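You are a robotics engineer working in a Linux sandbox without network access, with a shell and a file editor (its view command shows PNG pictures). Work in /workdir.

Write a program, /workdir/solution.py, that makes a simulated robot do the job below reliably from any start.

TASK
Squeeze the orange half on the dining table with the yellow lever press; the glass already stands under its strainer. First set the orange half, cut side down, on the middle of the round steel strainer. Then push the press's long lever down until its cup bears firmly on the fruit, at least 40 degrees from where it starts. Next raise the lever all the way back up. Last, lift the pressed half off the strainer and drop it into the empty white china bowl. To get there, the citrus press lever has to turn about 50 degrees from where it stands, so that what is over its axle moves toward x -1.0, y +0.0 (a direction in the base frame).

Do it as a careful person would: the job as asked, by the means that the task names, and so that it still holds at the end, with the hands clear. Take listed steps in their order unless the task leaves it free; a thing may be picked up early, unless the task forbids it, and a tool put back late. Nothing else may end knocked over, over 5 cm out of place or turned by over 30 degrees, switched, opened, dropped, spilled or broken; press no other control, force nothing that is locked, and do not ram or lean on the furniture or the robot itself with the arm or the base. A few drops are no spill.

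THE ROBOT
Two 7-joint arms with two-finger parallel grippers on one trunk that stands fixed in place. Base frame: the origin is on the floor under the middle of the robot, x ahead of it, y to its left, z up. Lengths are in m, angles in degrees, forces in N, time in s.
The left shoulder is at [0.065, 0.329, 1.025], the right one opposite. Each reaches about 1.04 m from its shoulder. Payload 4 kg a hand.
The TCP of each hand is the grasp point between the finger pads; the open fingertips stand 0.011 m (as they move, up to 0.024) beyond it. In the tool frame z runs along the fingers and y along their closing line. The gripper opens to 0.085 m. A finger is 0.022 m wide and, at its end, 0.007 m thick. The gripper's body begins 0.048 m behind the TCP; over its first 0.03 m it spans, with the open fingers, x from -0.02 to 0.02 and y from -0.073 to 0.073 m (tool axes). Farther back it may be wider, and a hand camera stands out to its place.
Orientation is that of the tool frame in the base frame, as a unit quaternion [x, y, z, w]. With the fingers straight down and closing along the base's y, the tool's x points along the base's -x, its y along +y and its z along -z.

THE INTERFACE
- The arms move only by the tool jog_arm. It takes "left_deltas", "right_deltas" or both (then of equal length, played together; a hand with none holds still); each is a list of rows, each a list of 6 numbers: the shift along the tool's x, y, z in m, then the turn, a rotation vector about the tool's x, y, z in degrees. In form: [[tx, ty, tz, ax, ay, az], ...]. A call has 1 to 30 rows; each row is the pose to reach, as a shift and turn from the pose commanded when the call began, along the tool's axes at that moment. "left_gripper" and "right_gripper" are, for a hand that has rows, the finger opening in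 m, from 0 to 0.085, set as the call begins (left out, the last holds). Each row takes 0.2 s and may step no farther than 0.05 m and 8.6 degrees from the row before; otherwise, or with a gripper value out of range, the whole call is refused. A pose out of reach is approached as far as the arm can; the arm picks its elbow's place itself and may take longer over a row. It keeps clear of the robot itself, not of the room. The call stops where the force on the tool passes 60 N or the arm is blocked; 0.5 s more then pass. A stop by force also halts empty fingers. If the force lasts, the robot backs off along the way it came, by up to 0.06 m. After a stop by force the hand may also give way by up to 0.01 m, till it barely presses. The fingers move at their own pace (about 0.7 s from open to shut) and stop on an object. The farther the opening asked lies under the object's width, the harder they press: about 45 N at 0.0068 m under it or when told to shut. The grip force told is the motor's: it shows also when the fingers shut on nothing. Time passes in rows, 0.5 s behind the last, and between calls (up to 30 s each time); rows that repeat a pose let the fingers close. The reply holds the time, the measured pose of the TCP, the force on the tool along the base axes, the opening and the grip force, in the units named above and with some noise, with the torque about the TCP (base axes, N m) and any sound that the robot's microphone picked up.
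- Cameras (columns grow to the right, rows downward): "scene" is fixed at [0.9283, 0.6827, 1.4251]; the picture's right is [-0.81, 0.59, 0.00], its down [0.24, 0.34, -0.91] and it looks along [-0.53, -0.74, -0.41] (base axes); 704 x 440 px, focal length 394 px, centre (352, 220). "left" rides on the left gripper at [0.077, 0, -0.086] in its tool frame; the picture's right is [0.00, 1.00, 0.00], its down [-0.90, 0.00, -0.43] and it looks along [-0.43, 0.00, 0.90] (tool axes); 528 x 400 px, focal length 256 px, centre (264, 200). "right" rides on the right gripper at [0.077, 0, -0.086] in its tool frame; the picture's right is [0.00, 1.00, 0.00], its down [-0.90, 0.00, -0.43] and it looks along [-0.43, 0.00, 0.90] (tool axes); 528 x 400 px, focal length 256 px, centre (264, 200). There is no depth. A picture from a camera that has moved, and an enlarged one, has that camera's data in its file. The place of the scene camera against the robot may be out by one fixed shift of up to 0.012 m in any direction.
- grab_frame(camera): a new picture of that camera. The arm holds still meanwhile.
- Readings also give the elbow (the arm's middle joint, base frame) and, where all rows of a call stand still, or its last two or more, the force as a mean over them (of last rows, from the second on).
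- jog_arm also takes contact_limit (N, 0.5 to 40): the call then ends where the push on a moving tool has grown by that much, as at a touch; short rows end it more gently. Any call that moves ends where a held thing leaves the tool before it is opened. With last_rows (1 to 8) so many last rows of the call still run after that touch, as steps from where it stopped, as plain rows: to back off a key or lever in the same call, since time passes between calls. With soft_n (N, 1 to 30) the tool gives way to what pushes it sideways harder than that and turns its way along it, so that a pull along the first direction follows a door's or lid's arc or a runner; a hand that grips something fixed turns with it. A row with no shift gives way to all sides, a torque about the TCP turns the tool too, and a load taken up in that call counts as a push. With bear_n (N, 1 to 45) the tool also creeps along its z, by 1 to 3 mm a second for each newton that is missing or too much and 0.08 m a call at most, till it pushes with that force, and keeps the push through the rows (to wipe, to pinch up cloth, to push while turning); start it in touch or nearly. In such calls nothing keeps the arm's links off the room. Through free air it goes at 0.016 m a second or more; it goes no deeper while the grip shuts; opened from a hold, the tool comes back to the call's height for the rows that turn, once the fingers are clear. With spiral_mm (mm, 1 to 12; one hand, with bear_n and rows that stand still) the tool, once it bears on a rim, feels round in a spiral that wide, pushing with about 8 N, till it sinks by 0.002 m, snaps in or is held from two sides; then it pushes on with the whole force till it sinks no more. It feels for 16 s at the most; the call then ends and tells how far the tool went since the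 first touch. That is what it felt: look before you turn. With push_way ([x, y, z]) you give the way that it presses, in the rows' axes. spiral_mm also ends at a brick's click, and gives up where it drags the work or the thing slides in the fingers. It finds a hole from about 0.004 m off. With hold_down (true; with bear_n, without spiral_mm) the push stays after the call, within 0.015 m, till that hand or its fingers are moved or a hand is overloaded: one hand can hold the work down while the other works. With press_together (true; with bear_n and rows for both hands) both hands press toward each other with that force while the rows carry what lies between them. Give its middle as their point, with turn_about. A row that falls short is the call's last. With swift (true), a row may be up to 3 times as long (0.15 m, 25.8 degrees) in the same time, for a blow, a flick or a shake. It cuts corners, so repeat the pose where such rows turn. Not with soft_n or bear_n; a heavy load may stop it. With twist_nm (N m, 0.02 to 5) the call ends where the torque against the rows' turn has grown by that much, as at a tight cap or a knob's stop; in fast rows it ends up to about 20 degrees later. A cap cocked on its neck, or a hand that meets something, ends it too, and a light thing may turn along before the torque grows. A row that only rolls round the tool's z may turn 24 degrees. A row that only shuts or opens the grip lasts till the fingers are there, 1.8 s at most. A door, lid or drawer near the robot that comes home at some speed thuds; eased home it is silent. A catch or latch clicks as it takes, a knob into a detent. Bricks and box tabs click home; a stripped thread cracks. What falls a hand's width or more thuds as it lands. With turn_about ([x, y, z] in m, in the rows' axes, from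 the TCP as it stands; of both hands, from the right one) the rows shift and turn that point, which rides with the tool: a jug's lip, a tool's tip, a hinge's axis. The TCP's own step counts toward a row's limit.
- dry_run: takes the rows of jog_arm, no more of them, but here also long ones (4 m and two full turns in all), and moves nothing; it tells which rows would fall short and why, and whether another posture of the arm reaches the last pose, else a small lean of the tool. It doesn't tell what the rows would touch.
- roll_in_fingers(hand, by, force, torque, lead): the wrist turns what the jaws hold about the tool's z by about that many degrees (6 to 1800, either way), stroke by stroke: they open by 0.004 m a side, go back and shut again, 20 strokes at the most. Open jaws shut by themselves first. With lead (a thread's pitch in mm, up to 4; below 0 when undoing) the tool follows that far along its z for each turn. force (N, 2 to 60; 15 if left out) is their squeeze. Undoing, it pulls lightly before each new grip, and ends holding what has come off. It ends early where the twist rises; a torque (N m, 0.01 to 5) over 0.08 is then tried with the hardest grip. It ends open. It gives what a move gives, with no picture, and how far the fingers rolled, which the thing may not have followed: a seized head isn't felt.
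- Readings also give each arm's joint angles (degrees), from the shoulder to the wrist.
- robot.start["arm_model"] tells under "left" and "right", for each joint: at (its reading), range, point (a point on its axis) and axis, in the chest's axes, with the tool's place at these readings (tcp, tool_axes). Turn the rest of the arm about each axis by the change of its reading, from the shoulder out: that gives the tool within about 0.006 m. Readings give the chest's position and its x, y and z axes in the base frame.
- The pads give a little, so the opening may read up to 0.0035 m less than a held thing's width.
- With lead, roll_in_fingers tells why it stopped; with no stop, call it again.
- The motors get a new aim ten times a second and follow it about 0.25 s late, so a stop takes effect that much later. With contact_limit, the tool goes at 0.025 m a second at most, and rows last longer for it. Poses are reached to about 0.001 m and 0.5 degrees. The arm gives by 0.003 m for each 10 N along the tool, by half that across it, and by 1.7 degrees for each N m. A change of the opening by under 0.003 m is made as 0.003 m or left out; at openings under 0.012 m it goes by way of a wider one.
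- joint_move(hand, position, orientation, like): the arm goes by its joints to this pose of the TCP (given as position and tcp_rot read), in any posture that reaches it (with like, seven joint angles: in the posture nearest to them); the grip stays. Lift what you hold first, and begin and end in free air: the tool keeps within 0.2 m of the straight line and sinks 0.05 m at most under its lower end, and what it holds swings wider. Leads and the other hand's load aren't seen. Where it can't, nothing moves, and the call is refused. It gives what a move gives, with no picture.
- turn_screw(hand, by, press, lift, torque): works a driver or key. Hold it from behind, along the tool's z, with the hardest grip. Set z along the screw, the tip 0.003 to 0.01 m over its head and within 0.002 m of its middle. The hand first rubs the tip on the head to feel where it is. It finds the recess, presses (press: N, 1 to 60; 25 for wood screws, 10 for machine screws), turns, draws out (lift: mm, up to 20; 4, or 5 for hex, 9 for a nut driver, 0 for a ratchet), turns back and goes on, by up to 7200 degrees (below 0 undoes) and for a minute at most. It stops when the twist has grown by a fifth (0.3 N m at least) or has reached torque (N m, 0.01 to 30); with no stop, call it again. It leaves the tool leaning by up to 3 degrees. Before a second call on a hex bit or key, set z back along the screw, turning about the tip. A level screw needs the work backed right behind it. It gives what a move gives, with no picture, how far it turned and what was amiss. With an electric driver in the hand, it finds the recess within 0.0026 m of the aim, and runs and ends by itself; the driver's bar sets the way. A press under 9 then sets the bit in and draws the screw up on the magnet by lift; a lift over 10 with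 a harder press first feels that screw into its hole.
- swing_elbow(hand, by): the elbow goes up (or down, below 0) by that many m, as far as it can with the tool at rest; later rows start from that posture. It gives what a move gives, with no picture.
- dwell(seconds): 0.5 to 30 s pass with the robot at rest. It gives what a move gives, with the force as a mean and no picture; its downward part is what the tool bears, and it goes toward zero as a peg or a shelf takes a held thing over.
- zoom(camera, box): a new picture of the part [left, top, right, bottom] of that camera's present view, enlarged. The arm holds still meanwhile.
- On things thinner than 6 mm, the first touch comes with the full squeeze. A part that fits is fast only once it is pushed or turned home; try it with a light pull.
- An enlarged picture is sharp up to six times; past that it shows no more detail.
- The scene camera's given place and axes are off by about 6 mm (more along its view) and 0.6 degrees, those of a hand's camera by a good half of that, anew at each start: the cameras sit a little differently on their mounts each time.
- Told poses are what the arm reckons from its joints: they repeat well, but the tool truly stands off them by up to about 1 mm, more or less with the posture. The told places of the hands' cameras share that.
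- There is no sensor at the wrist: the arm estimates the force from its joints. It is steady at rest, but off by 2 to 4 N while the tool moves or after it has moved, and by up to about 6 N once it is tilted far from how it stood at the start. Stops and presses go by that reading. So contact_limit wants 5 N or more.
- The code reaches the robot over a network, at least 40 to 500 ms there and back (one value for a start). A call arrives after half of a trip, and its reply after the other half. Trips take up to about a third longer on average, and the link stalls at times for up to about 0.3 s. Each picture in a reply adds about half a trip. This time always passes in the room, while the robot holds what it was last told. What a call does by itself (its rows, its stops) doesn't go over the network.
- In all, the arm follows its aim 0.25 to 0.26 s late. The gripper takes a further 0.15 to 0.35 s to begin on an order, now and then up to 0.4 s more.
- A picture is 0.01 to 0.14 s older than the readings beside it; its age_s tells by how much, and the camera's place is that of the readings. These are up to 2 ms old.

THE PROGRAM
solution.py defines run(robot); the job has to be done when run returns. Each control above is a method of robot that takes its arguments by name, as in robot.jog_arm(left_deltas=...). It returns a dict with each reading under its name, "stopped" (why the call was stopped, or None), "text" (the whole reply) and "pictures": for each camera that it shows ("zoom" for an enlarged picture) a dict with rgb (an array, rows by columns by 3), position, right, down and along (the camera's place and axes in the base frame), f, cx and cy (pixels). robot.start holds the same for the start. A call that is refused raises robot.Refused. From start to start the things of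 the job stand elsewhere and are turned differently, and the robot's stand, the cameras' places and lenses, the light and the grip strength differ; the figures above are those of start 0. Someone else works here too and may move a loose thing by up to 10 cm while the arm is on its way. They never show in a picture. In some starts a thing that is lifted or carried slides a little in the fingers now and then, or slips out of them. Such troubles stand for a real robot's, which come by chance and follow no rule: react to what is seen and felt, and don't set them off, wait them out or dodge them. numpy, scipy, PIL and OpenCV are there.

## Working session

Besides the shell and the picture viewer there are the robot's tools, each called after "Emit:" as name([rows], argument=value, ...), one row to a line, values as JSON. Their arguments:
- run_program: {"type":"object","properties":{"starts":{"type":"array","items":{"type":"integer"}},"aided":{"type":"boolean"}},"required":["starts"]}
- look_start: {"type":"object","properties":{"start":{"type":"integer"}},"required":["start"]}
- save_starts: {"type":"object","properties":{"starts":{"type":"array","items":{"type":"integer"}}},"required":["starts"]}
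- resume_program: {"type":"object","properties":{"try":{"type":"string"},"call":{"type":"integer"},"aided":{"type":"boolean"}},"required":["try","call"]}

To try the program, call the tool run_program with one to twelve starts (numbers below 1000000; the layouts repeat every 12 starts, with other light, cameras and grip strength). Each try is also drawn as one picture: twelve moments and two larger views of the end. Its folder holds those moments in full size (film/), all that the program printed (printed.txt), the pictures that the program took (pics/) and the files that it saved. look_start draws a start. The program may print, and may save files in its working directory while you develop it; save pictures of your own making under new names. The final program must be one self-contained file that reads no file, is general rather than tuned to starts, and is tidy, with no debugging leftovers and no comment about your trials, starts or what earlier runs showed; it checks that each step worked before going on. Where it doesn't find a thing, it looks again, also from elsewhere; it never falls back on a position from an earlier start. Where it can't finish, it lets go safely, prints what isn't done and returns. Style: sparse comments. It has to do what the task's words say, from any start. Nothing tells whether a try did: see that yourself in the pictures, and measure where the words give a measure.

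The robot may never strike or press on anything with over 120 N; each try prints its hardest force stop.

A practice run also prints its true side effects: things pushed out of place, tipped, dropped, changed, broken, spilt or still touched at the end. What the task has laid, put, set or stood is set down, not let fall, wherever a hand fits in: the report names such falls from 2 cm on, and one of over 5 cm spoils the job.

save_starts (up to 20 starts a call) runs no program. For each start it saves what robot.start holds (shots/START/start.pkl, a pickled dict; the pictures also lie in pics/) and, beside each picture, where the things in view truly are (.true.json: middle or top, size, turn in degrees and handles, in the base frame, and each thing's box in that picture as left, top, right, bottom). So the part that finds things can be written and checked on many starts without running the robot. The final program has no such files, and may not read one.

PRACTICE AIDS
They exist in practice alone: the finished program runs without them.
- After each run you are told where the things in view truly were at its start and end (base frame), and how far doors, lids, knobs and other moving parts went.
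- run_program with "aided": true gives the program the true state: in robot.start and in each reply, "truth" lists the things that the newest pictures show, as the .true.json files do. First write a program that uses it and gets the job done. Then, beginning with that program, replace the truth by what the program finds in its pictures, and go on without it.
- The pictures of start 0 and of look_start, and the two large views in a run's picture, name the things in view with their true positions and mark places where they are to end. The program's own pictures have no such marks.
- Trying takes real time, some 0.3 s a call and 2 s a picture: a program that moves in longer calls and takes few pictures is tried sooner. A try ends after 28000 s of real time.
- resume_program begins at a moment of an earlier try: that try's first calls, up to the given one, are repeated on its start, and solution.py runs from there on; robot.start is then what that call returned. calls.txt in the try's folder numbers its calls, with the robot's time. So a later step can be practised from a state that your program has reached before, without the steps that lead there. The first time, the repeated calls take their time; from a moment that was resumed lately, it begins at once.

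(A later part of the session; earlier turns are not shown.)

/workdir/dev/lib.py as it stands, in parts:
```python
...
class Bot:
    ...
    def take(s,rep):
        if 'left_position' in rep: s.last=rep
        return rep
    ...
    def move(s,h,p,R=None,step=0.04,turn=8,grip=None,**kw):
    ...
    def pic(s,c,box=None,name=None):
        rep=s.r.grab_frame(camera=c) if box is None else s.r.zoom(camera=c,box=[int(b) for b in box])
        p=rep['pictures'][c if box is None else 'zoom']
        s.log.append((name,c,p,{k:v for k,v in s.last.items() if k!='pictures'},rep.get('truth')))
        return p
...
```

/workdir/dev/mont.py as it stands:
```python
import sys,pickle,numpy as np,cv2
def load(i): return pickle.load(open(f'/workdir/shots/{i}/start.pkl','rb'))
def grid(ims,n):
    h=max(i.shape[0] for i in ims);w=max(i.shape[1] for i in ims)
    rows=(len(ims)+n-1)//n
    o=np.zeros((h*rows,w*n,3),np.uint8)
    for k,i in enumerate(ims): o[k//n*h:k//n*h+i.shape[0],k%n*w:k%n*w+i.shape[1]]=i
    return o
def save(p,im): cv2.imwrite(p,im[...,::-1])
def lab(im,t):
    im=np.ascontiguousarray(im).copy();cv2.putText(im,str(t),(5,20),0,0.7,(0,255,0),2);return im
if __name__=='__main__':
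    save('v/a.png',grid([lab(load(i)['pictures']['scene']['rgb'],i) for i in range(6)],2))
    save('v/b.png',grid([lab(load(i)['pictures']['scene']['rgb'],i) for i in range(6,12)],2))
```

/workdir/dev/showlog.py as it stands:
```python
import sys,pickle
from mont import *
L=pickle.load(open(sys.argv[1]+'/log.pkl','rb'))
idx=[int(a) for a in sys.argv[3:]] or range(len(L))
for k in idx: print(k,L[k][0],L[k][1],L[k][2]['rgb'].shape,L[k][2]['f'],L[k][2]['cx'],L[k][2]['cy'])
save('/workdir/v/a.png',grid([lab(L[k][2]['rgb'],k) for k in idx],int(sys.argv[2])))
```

```bash
cd /workdir; grep -v -E '^(left_|chest|left_elbow|left_tcp)' runs/004_start0/printed.txt | sed -e "s/'size': \[0.072, 0.072, 0.032\], //" -e "s/ q \[.*\] / /" | cut -c1-150 | head -112; python3 dev/showlog.py runs/004_start0 3 3 6 7 12 17 20 23 26 28 >/dev/null
```

```text
left t 2.6 -> [0.434 0.046 0.892] err [-1.9  8.9  7. ] 1.5 F [2.4, -2.5, -1.0] w 0.0851 0.1 None
pre {'centre': [0.49, 0.046, 0.806], 'tilt': 0, 'foot_top_z': [0.79, 0.822]} 0.5
left t 7.4 -> [0.464 0.046 0.852] err [-0.6  0.2  0.1] 0.3 F [0.0, -2.4, 0.0] w 0.0851 0.0 None
left t 8.7 -> [0.484 0.046 0.817] err [ 0.5 -1.4  0.1] 0.4 F [-0.3, -0.1, -1.8] w 0.0851 0.2 None
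left t 10.9 -> [0.484 0.046 0.8  ] err [-0.1  0.4  4.7] 0.3 F [-0.8, -0.7, -1.1] w 0.0851 0.4 stopped in row 6 (left hand): the force on the tool chan
left t 11.8 -> [0.484 0.046 0.812] err [-0.7  0.  -0.7] 0.3 F [-0.6, 0.2, -2.8] w 0.0851 0.0 None
grip left 0.06 0.0656 24.7 [-0.6, 0.4, -2.8] [0.4835, 0.0461, 0.8126]
closed {'centre': [0.491, 0.046, 0.806], 'tilt': 0, 'foot_top_z': [0.79, 0.822]} 0.5
left t 15.5 -> [0.484 0.046 0.852] err [ 0.6 -0.2 -0.1] 0.4 F [0.3, 0.5, -0.9] w 0.0656 25.2 None
left t 17.6 -> [0.53  0.046 1.032] err [-1.2  0.5  0.5] 0.1 F [0.2, -0.1, -1.2] w 0.0656 25.0 None
left t 20.1 -> [ 0.554 -0.17   1.032] err [-0.4 -0.4 -0.1] 0.6 F [0.6, 0.7, -1.6] w 0.0656 25.0 None
front {'centre': [0.562, -0.171, 1.026], 'tilt': 0, 'foot_top_z': [1.01, 1.043]} 0.5
left t 22.1 -> [ 0.634 -0.17   1.027] err [ 0.4  0.2 -0.8] 0.2 F [2.0, -0.1, -1.6] w 0.0656 25.0 None
left t 24.0 -> [ 0.674 -0.17   0.987] err [-1.1  0.   0.4] 0.3 F [0.6, -1.6, -1.6] w 0.0656 24.6 None
over {'centre': [0.681, -0.17, 0.982], 'tilt': 1, 'foot_top_z': [0.965, 0.998]} 0.5
left t 26.2 -> [ 0.674 -0.17   0.976] err [0.4 0.5 5.9] 0.3 F [-0.7, -1.8, 0.6] w 0.0656 24.9 stopped in row 6 (left hand): the force on the tool chan
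down {'centre': [0.682, -0.17, 0.976], 'tilt': 0, 'foot_top_z': [0.96, 0.992]} 0.5
grip left 0.078 0.0783 0.1 [-0.8, -1.9, 0.4] [0.6747, -0.1695, 0.9825]
left t 29.8 -> [ 0.632 -0.17   1.026] err [-0.2  0.5  0.4] 0.4 F [1.0, -2.3, 1.1] w 0.0783 0.1 None
left t 31.1 -> [ 0.554 -0.17   1.042] err [ 0.2 -0.9  0.6] 0.3 F [2.6, -2.0, -0.3] w 0.0783 0.1 None
placed {'centre': [0.682, -0.17, 0.976], 'tilt': 0, 'foot_top_z': [0.96, 0.992]} 0.5
left t 33.1 -> [ 0.5  -0.02  1.1 ] err [ 0.   0.8 -0.5] 0.2 F [1.7, -0.8, -0.8] w 0.0783 0.1 None
left t 36.6 -> [ 0.575 -0.031  1.068] err [ 0.  -1.1  0.1] 0.5 F [-0.1, 0.0, 2.1] w 0.0783 0.1 None
right t 39.9 -> [ 0.625 -0.267  1.271] err [ 0.8 -0.8  0.2] 0.4 F [0.7, 0.5, -0.1] w 0.0851 0.1 None
lever pre {'centre': [0.682, -0.17, 0.976], 'tilt': 0, 'foot_top_z': [0.96, 0.992]} 0.5
right t 41.5 -> [ 0.638 -0.17   1.248] err [-0.2  1.1 -1. ] 0.3 F [0.3, -1.8, -0.3] w 0.0851 0.1 None
grip right 0.0 0.0255 44.5 [2.6, -1.3, 5.1] [0.638, -0.1693, 1.2478]
lever held {'centre': [0.682, -0.169, 0.976], 'tilt': 0, 'foot_top_z': [0.96, 0.992]} 0.5
right t 45.7 -> [ 0.622 -0.17   1.238] err [2.9 0.4 2. ] 0.7 F [8.5, 2.4, 6.0] w 0.0255 44.9 None
lever 5 {'centre': [0.682, -0.169, 0.976], 'tilt': 0, 'foot_top_z': [0.96, 0.992]} 4.1
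   torque [0.45, 0.04, 0.25] push [ 0.65933191 10.40425099  2.30799538]
right t 47.5 -> [ 0.604 -0.17   1.225] err [0.3 0.2 0.3] 0.3 F [9.8, 4.6, 6.9] w 0.0255 45.1 None
lever 10 {'centre': [0.682, -0.17, 0.976], 'tilt': 0, 'foot_top_z': [0.96, 0.992]} 9.8
   torque [0.31, -0.07, 0.47] push [ 0.21149368 11.94247005  4.70560087]
right t 49.6 -> [ 0.573 -0.17   1.194] err [-0.2 -0.1 -0.3] 0.3 F [11.0, 2.7, 6.8] w 0.0255 44.7 None
lever 20 {'centre': [0.682, -0.17, 0.976], 'tilt': 0, 'foot_top_z': [0.96, 0.993]} 20.0
   torque [0.25, -0.1, 0.63] push [-3.21853277 12.27976592  3.65764894]
right t 51.8 -> [ 0.548 -0.17   1.158] err [ 0.3 -0.2  0.3] 0.2 F [11.5, 5.2, 7.3] w 0.0255 44.5 None
lever 30 {'centre': [0.682, -0.17, 0.976], 'tilt': 0, 'foot_top_z': [0.96, 0.993]} 29.9
   torque [0.09, -0.2, 0.69] push [-4.74844919 12.07198545  6.65577926]
right t 54.0 -> [ 0.53  -0.17   1.119] err [ 0.4 -0.1  0.9] 0.1 F [10.8, 5.4, 9.1] w 0.0255 45.0 None
lever 40 {'centre': [0.682, -0.17, 0.976], 'tilt': 0, 'foot_top_z': [0.96, 0.993]} 39.9
   torque [-0.14, -0.38, 0.29] push [-5.39891815 12.2450204   7.03712713]
right t 55.4 -> [ 0.526 -0.17   1.106] err [ 0.3 -0.1 -0.3] 0.2 F [12.1, 6.0, 9.1] w 0.0255 44.3 None
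lever 43 {'centre': [0.682, -0.17, 0.976], 'tilt': 0, 'foot_top_z': [0.96, 0.993]} 43.1
   torque [-0.09, -0.3, 0.56] push [-7.05416585 12.24007091  8.10181513]
right t 56.7 -> [ 0.522 -0.17   1.093] err [ 0.4 -0.4  0.2] 0.2 F [13.7, 5.6, 7.6] w 0.0255 44.4 None
lever 46 {'centre': [0.682, -0.17, 0.976], 'tilt': 0, 'foot_top_z': [0.96, 0.992]} 46.0
   torque [-0.04, -0.19, 0.76] push [-9.61475764 10.68857749  8.37381316]
right t 58.1 -> [ 0.52  -0.17   1.085] err [ 0.2 -0.3 -0.2] 0.2 F [13.3, 3.1, 9.1] w 0.0255 44.8 None
lever 48 {'centre': [0.682, -0.17, 0.976], 'tilt': 0, 'foot_top_z': [0.96, 0.992]} 48.1
   torque [-0.26, -0.14, 0.61] push [-9.93621258 11.66636865  5.8717563 ]
right t 59.5 -> [ 0.519 -0.17   1.076] err [ 0.4 -0.1 -0.1] 0.2 F [12.8, 4.8, 8.5] w 0.0255 44.7 None
lever 50 {'centre': [0.682, -0.17, 0.976], 'tilt': 0, 'foot_top_z': [0.96, 0.992]} 50.1
   torque [-0.1, -0.15, 0.42] push [-9.50796878 10.59356257  7.51697822]
right t 60.6 -> [ 0.518 -0.17   1.072] err [ 0.1 -0.4 -0.1] 0.1 F [15.7, 5.1, 9.7] w 0.0255 44.6 None
lever 51 {'centre': [0.682, -0.17, 0.976], 'tilt': 0, 'foot_top_z': [0.96, 0.992]} 51.1
   torque [-0.14, -0.1, 0.38] push [-12.19264192  12.036598     8.54691708]
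right t 61.8 -> [ 0.517 -0.17   1.068] err [0.1 0.1 0.6] 0.1 F [14.7, 5.2, 10.1] w 0.0255 44.6 None
lever 52 {'centre': [0.682, -0.17, 0.976], 'tilt': 0, 'foot_top_z': [0.96, 0.992]} 51.9
   torque [-0.19, -0.12, 0.67] push [-11.35731384  12.04755208   8.42661921]
right t 63.0 -> [ 0.517 -0.17   1.063] err [ 0.2 -0.1 -0.1] 0.1 F [16.5, 5.4, 9.3] w 0.0255 45.1 None
lever 53 {'centre': [0.682, -0.17, 0.976], 'tilt': 0, 'foot_top_z': [0.96, 0.992]} 53.1
   torque [-0.1, -0.19, 0.58] push [-13.32658978  11.24152338   9.16134034]
right t 64.1 -> [ 0.516 -0.17   1.059] err [ 0.2 -0.2 -0.2] 0.1 F [15.0, 5.3, 9.2] w 0.0255 44.4 None
lever 54 {'centre': [0.682, -0.17, 0.976], 'tilt': 0, 'foot_top_z': [0.96, 0.992]} 54.1
   torque [-0.17, -0.11, 0.45] push [-12.10888079  10.71752839   8.73152858]
right t 65.3 -> [ 0.516 -0.17   1.055] err [-0.2 -0.1  0.1] 0.1 F [17.8, 5.9, 8.3] w 0.0255 44.7 None
lever 55 {'centre': [0.681, -0.17, 0.976], 'tilt': 0, 'foot_top_z': [0.96, 0.992]} 55.1
   torque [0.02, -0.21, 0.82] push [-14.9022773    9.81978822  10.10118263]
right t 66.5 -> [ 0.516 -0.17   1.05 ] err [0.1 0.1 0.5] 0.1 F [14.6, 4.1, 7.6] w 0.0255 44.5 None
lever 56 {'centre': [0.682, -0.17, 0.976], 'tilt': 0, 'foot_top_z': [0.96, 0.992]} 56.0
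   torque [0.28, -0.31, 0.43] push [-12.49492115   8.5999313    7.59263637]
right t 67.6 -> [ 0.515 -0.17   1.046] err [ 0.2 -0.2  0.4] 0.1 F [15.7, 5.2, 10.2] w 0.0255 45.0 None
lever 57 {'centre': [0.681, -0.17, 0.976], 'tilt': 0, 'foot_top_z': [0.96, 0.992]} 57.0
   torque [-0.24, -0.01, 0.59] push [-13.28275624  11.00769577   8.94253994]
right t 68.8 -> [ 0.515 -0.17   1.042] err [ 0.1 -0.1  1.3] 0.2 F [15.3, 4.7, 16.3] w 0.0255 44.7 None
lever 58 {'centre': [0.681, -0.17, 0.975], 'tilt': 0, 'foot_top_z': [0.959, 0.992]} 57.7
   torque [-0.43, 0.05, 0.36] push [-13.00373457  16.82403278   8.35013822]
right t 70.0 -> [ 0.515 -0.17   1.037] err [ 0.1 -0.2  3.8] 0.6 F [17.3, 5.9, 24.6] w 0.0255 44.9 None
lever 59 {'centre': [0.681, -0.17, 0.975], 'tilt': 0, 'foot_top_z': [0.959, 0.991]} 58.2
   torque [-0.44, 0.31, 0.59] push [-14.76623918  24.89817993  10.06473133]
right t 71.3 -> [ 0.515 -0.17   1.033] err [-0.1 -0.2  5.2] 0.7 F [15.8, 4.3, 34.5] w 0.0255 44.7 None
lever 60 {'centre': [0.681, -0.17, 0.975], 'tilt': 0, 'foot_top_z': [0.959, 0.991]} 58.8
   torque [-0.16, 0.6, 0.59] push [-14.14870616  34.5          8.24282197]
right t 72.7 -> [ 0.515 -0.17   1.029] err [-0.1 -0.2  4.6] 0.6 F [15.2, 4.9, 45.4] w 0.0255 44.9 None
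lever 61 {'centre': [0.681, -0.17, 0.974], 'tilt': 0, 'foot_top_z': [0.958, 0.99]} 60.0
   torque [-0.12, 0.9, 0.48] push [-14.17696403  45.12780878   8.87155935]
t: 75.7
right_position: [0.5149, -0.1702, 1.0332]
right_tcp_rot: [0.088, 0.697, 0.705, 0.1]
right_force: [14.9, 4.9, 45.3]
right_mean force: [15.15, 4.87, 45.35]
right_torque: [0.02, 0.97, 0.45]
right_gripper_width: 0.0255
right_grasp_force: 45.0
right_joint angles: [114.0, -100.4, 81.5, 117.8, 29.0, 26.6, 154.4]
right_elbow: [0.2391, -0.705, 0.955]
pressed {'centre': [0.681, -0.17, 0.974], 'tilt': 0, 'foot_top_z': [0.958, 0.99]} 60.0
right t 78.4 -> [ 0.524 -0.17   1.098] err [ -5.2  -0.2 -22.8] 3.0 F [5.0, -3.9, -4.6] w 0.0264 44.3 None
right t 80.3 -> [ 0.53  -0.17   1.119] err [-1.5  0.2 -2.1] 1.5 F [0.6, -6.3, -5.9] w 0.026 44.9 None
right t 82.2 -> [ 0.548 -0.17   1.158] err [-1.4  0.1 -0.6] 0.5 F [-3.5, -6.0, -4.8] w 0.0255 44.5 None
right t 84.1 -> [ 0.573 -0.17   1.194] err [-1.2  0.3 -0.1] 0.3 F [-5.9, -1.9, -4.6] w 0.0255 44.4 None
right t 86.0 -> [ 0.604 -0.17   1.225] err [-1.2 -0.1  0.2] 0.3 F [-8.7, -1.9, -2.8] w 0.0255 44.5 None
right t 87.2 -> [ 0.622 -0.17   1.238] err [-0.5  0.1  0.9] 0.2 F [-10.2, -3.1, -0.3] w 0.0255 44.5 None
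right t 88.3 -> [ 0.633 -0.17   1.245] err [-0.1  0.3  1. ] 0.2 F [-12.9, -1.0, -1.2] w 0.0255 44.7 None
right t 89.4 -> [ 0.64 -0.17  1.25] err [-0.4  0.2  0.9] 0.1 F [-13.0, -3.5, -2.2] w 0.0255 44.1 None
right t 90.3 -> [ 0.644 -0.17   1.252] err [ 1.7  0.1 -1.4] 0.8 F [-10.3, -1.4, -6.4] w 0.0255 44.5 None
raised {'centre': [0.687, -0.17, 0.975], 'tilt': 0, 'foot_top_z': [0.959, 0.991]} -0.0
grip right 0.085 0.0851 0.1 [0.1, -0.7, 0.5] [0.6443, -0.1694, 1.2502]
right t 96.2 -> [ 0.622 -0.286  1.275] err [ 5.5 -2.2  3.2] 1.1 F [0.8, -0.7, 1.0] w 0.0851 0.1 None
left t 99.3 -> [ 0.5  -0.02  1.1 ] err [ 0.4  1.3 -0.5] 0.2 F [0.3, 0.6, -0.8] w 0.0783 0.1 None
```

View /workdir/v/a.png

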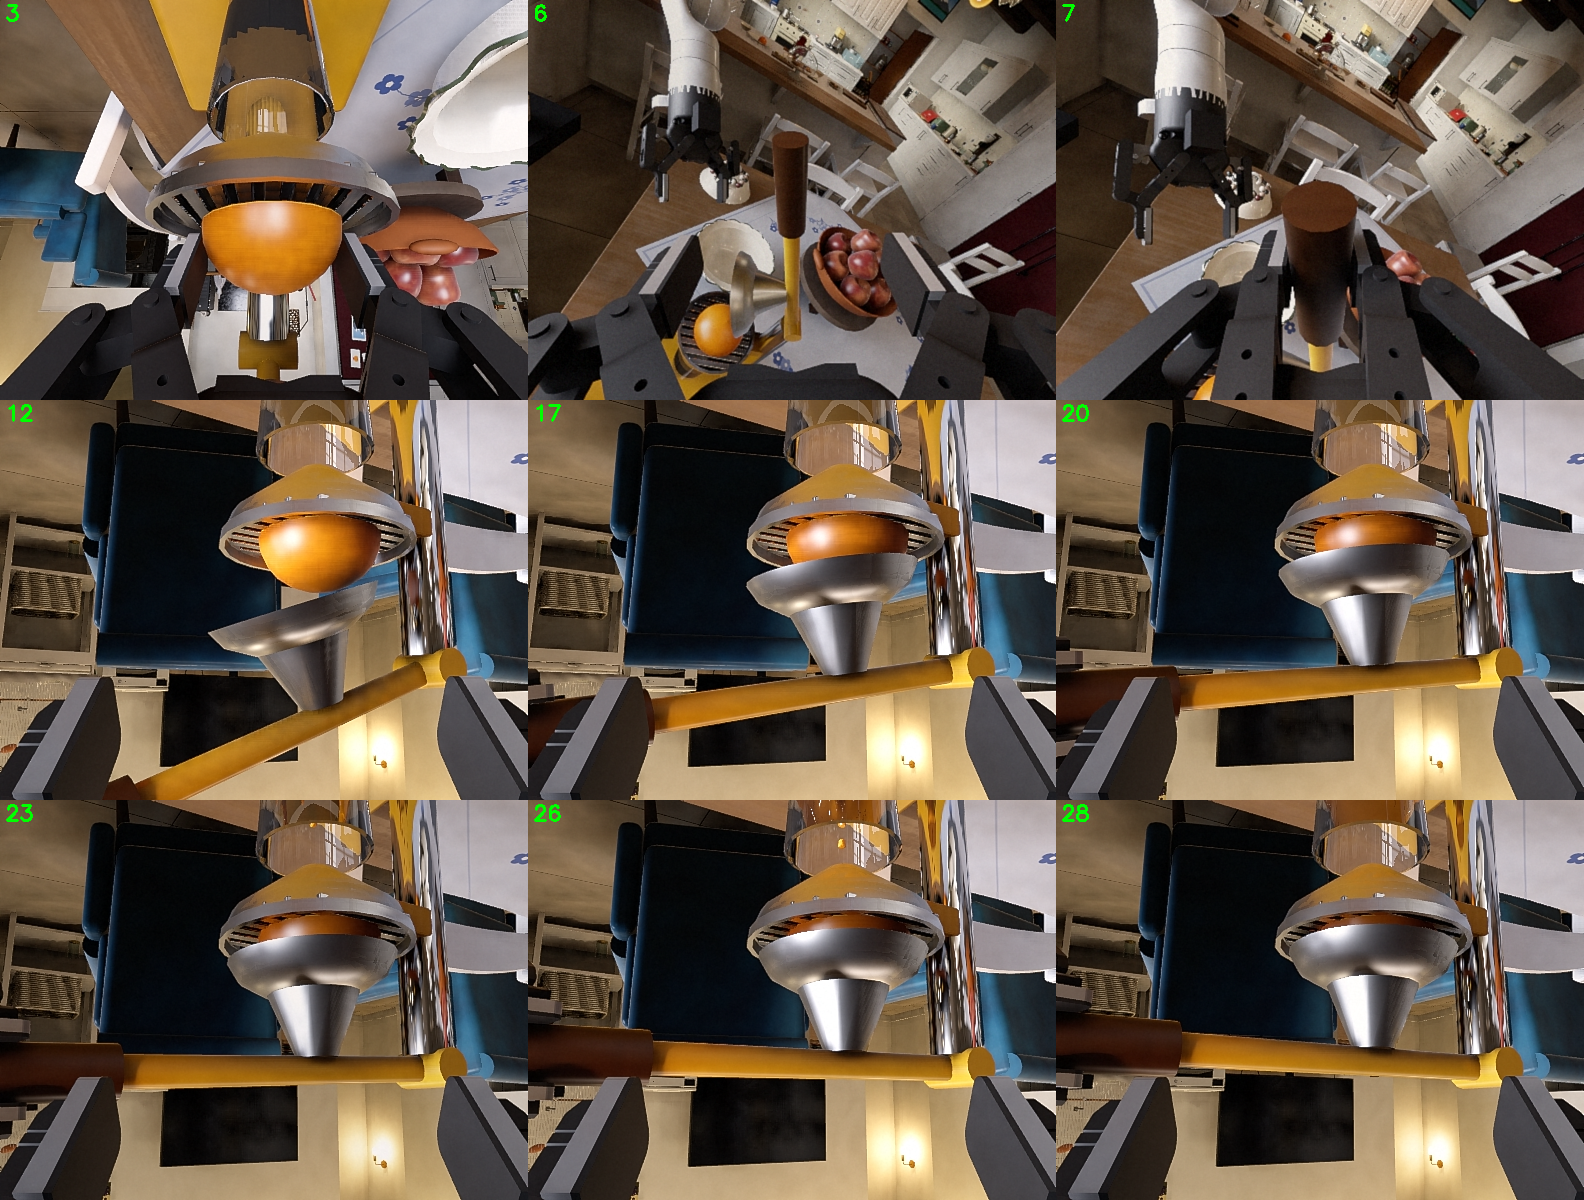

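```bash
cd /workdir; cat > dev/e3.py <<'E'
def things(rep): return {t['name']:t for t in rep.get('truth',[])}
def run(robot):
    b=Bot(robot)
    job(b,robot)
def lev(P,a,phi=75,r=0.26):
    e=np.radians(60-a);u=np.array([-np.cos(e),0,np.sin(e)]);n=np.array([np.sin(e),0,np.cos(e)])
    z=-u*np.cos(np.radians(phi))+np.array([0,1,0])*np.sin(np.radians(phi))
    return P+r*u,np.c_[np.cross(n,z),n,z]
def job(b,robot):
    T=things(robot.start)
    P=np.array(T['citrus press lever']['pivot'])
    def grip(h,w,n=3):
        rep=b.take(robot.jog_arm(**{h+'_deltas':[[0]*6]*n,h+'_gripper':w}));print('grip',h,w,rep[h+'_gripper_width'],rep[h+'_grasp_force'],rep[h+'_force'],rep[h+'_position'])
    p,Rr=lev(P,0.5)
    b.move('right',p-0.1*Rr[:,2],Rr)
    b.move('right',p,Rr)
    grip('right',0.0,5)
    for a in [5,15,30,45,57,50,40,30,20,10,5,2,0.5]:
        rep=b.move('right',*lev(P,a),step=0.008)
        e=np.radians(60-a);F=np.array(rep['right_force'])
        s='A %4.1f rad %5.1f tan %5.1f y %5.1f ty %5.2f'%(a,F@[-np.cos(e),0,np.sin(e)],F@[np.sin(e),0,np.cos(e)],F[1],rep['right_torque'][1])
        if a in (57,30,10,0.5):
            b.pic('scene');t={x['name']:x for x in b.log[-1][4] or []}.get('citrus press lever',{})
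            s+=' %s %s'%(t.get('now'),t.get('pivot'))
        print(s)
    grip('right',0.085,5)
    b.move('right',p-0.12*Rr[:,2],Rr)
E
cat dev/lib.py dev/e3.py > solution.py
```

```text
(no output)
```

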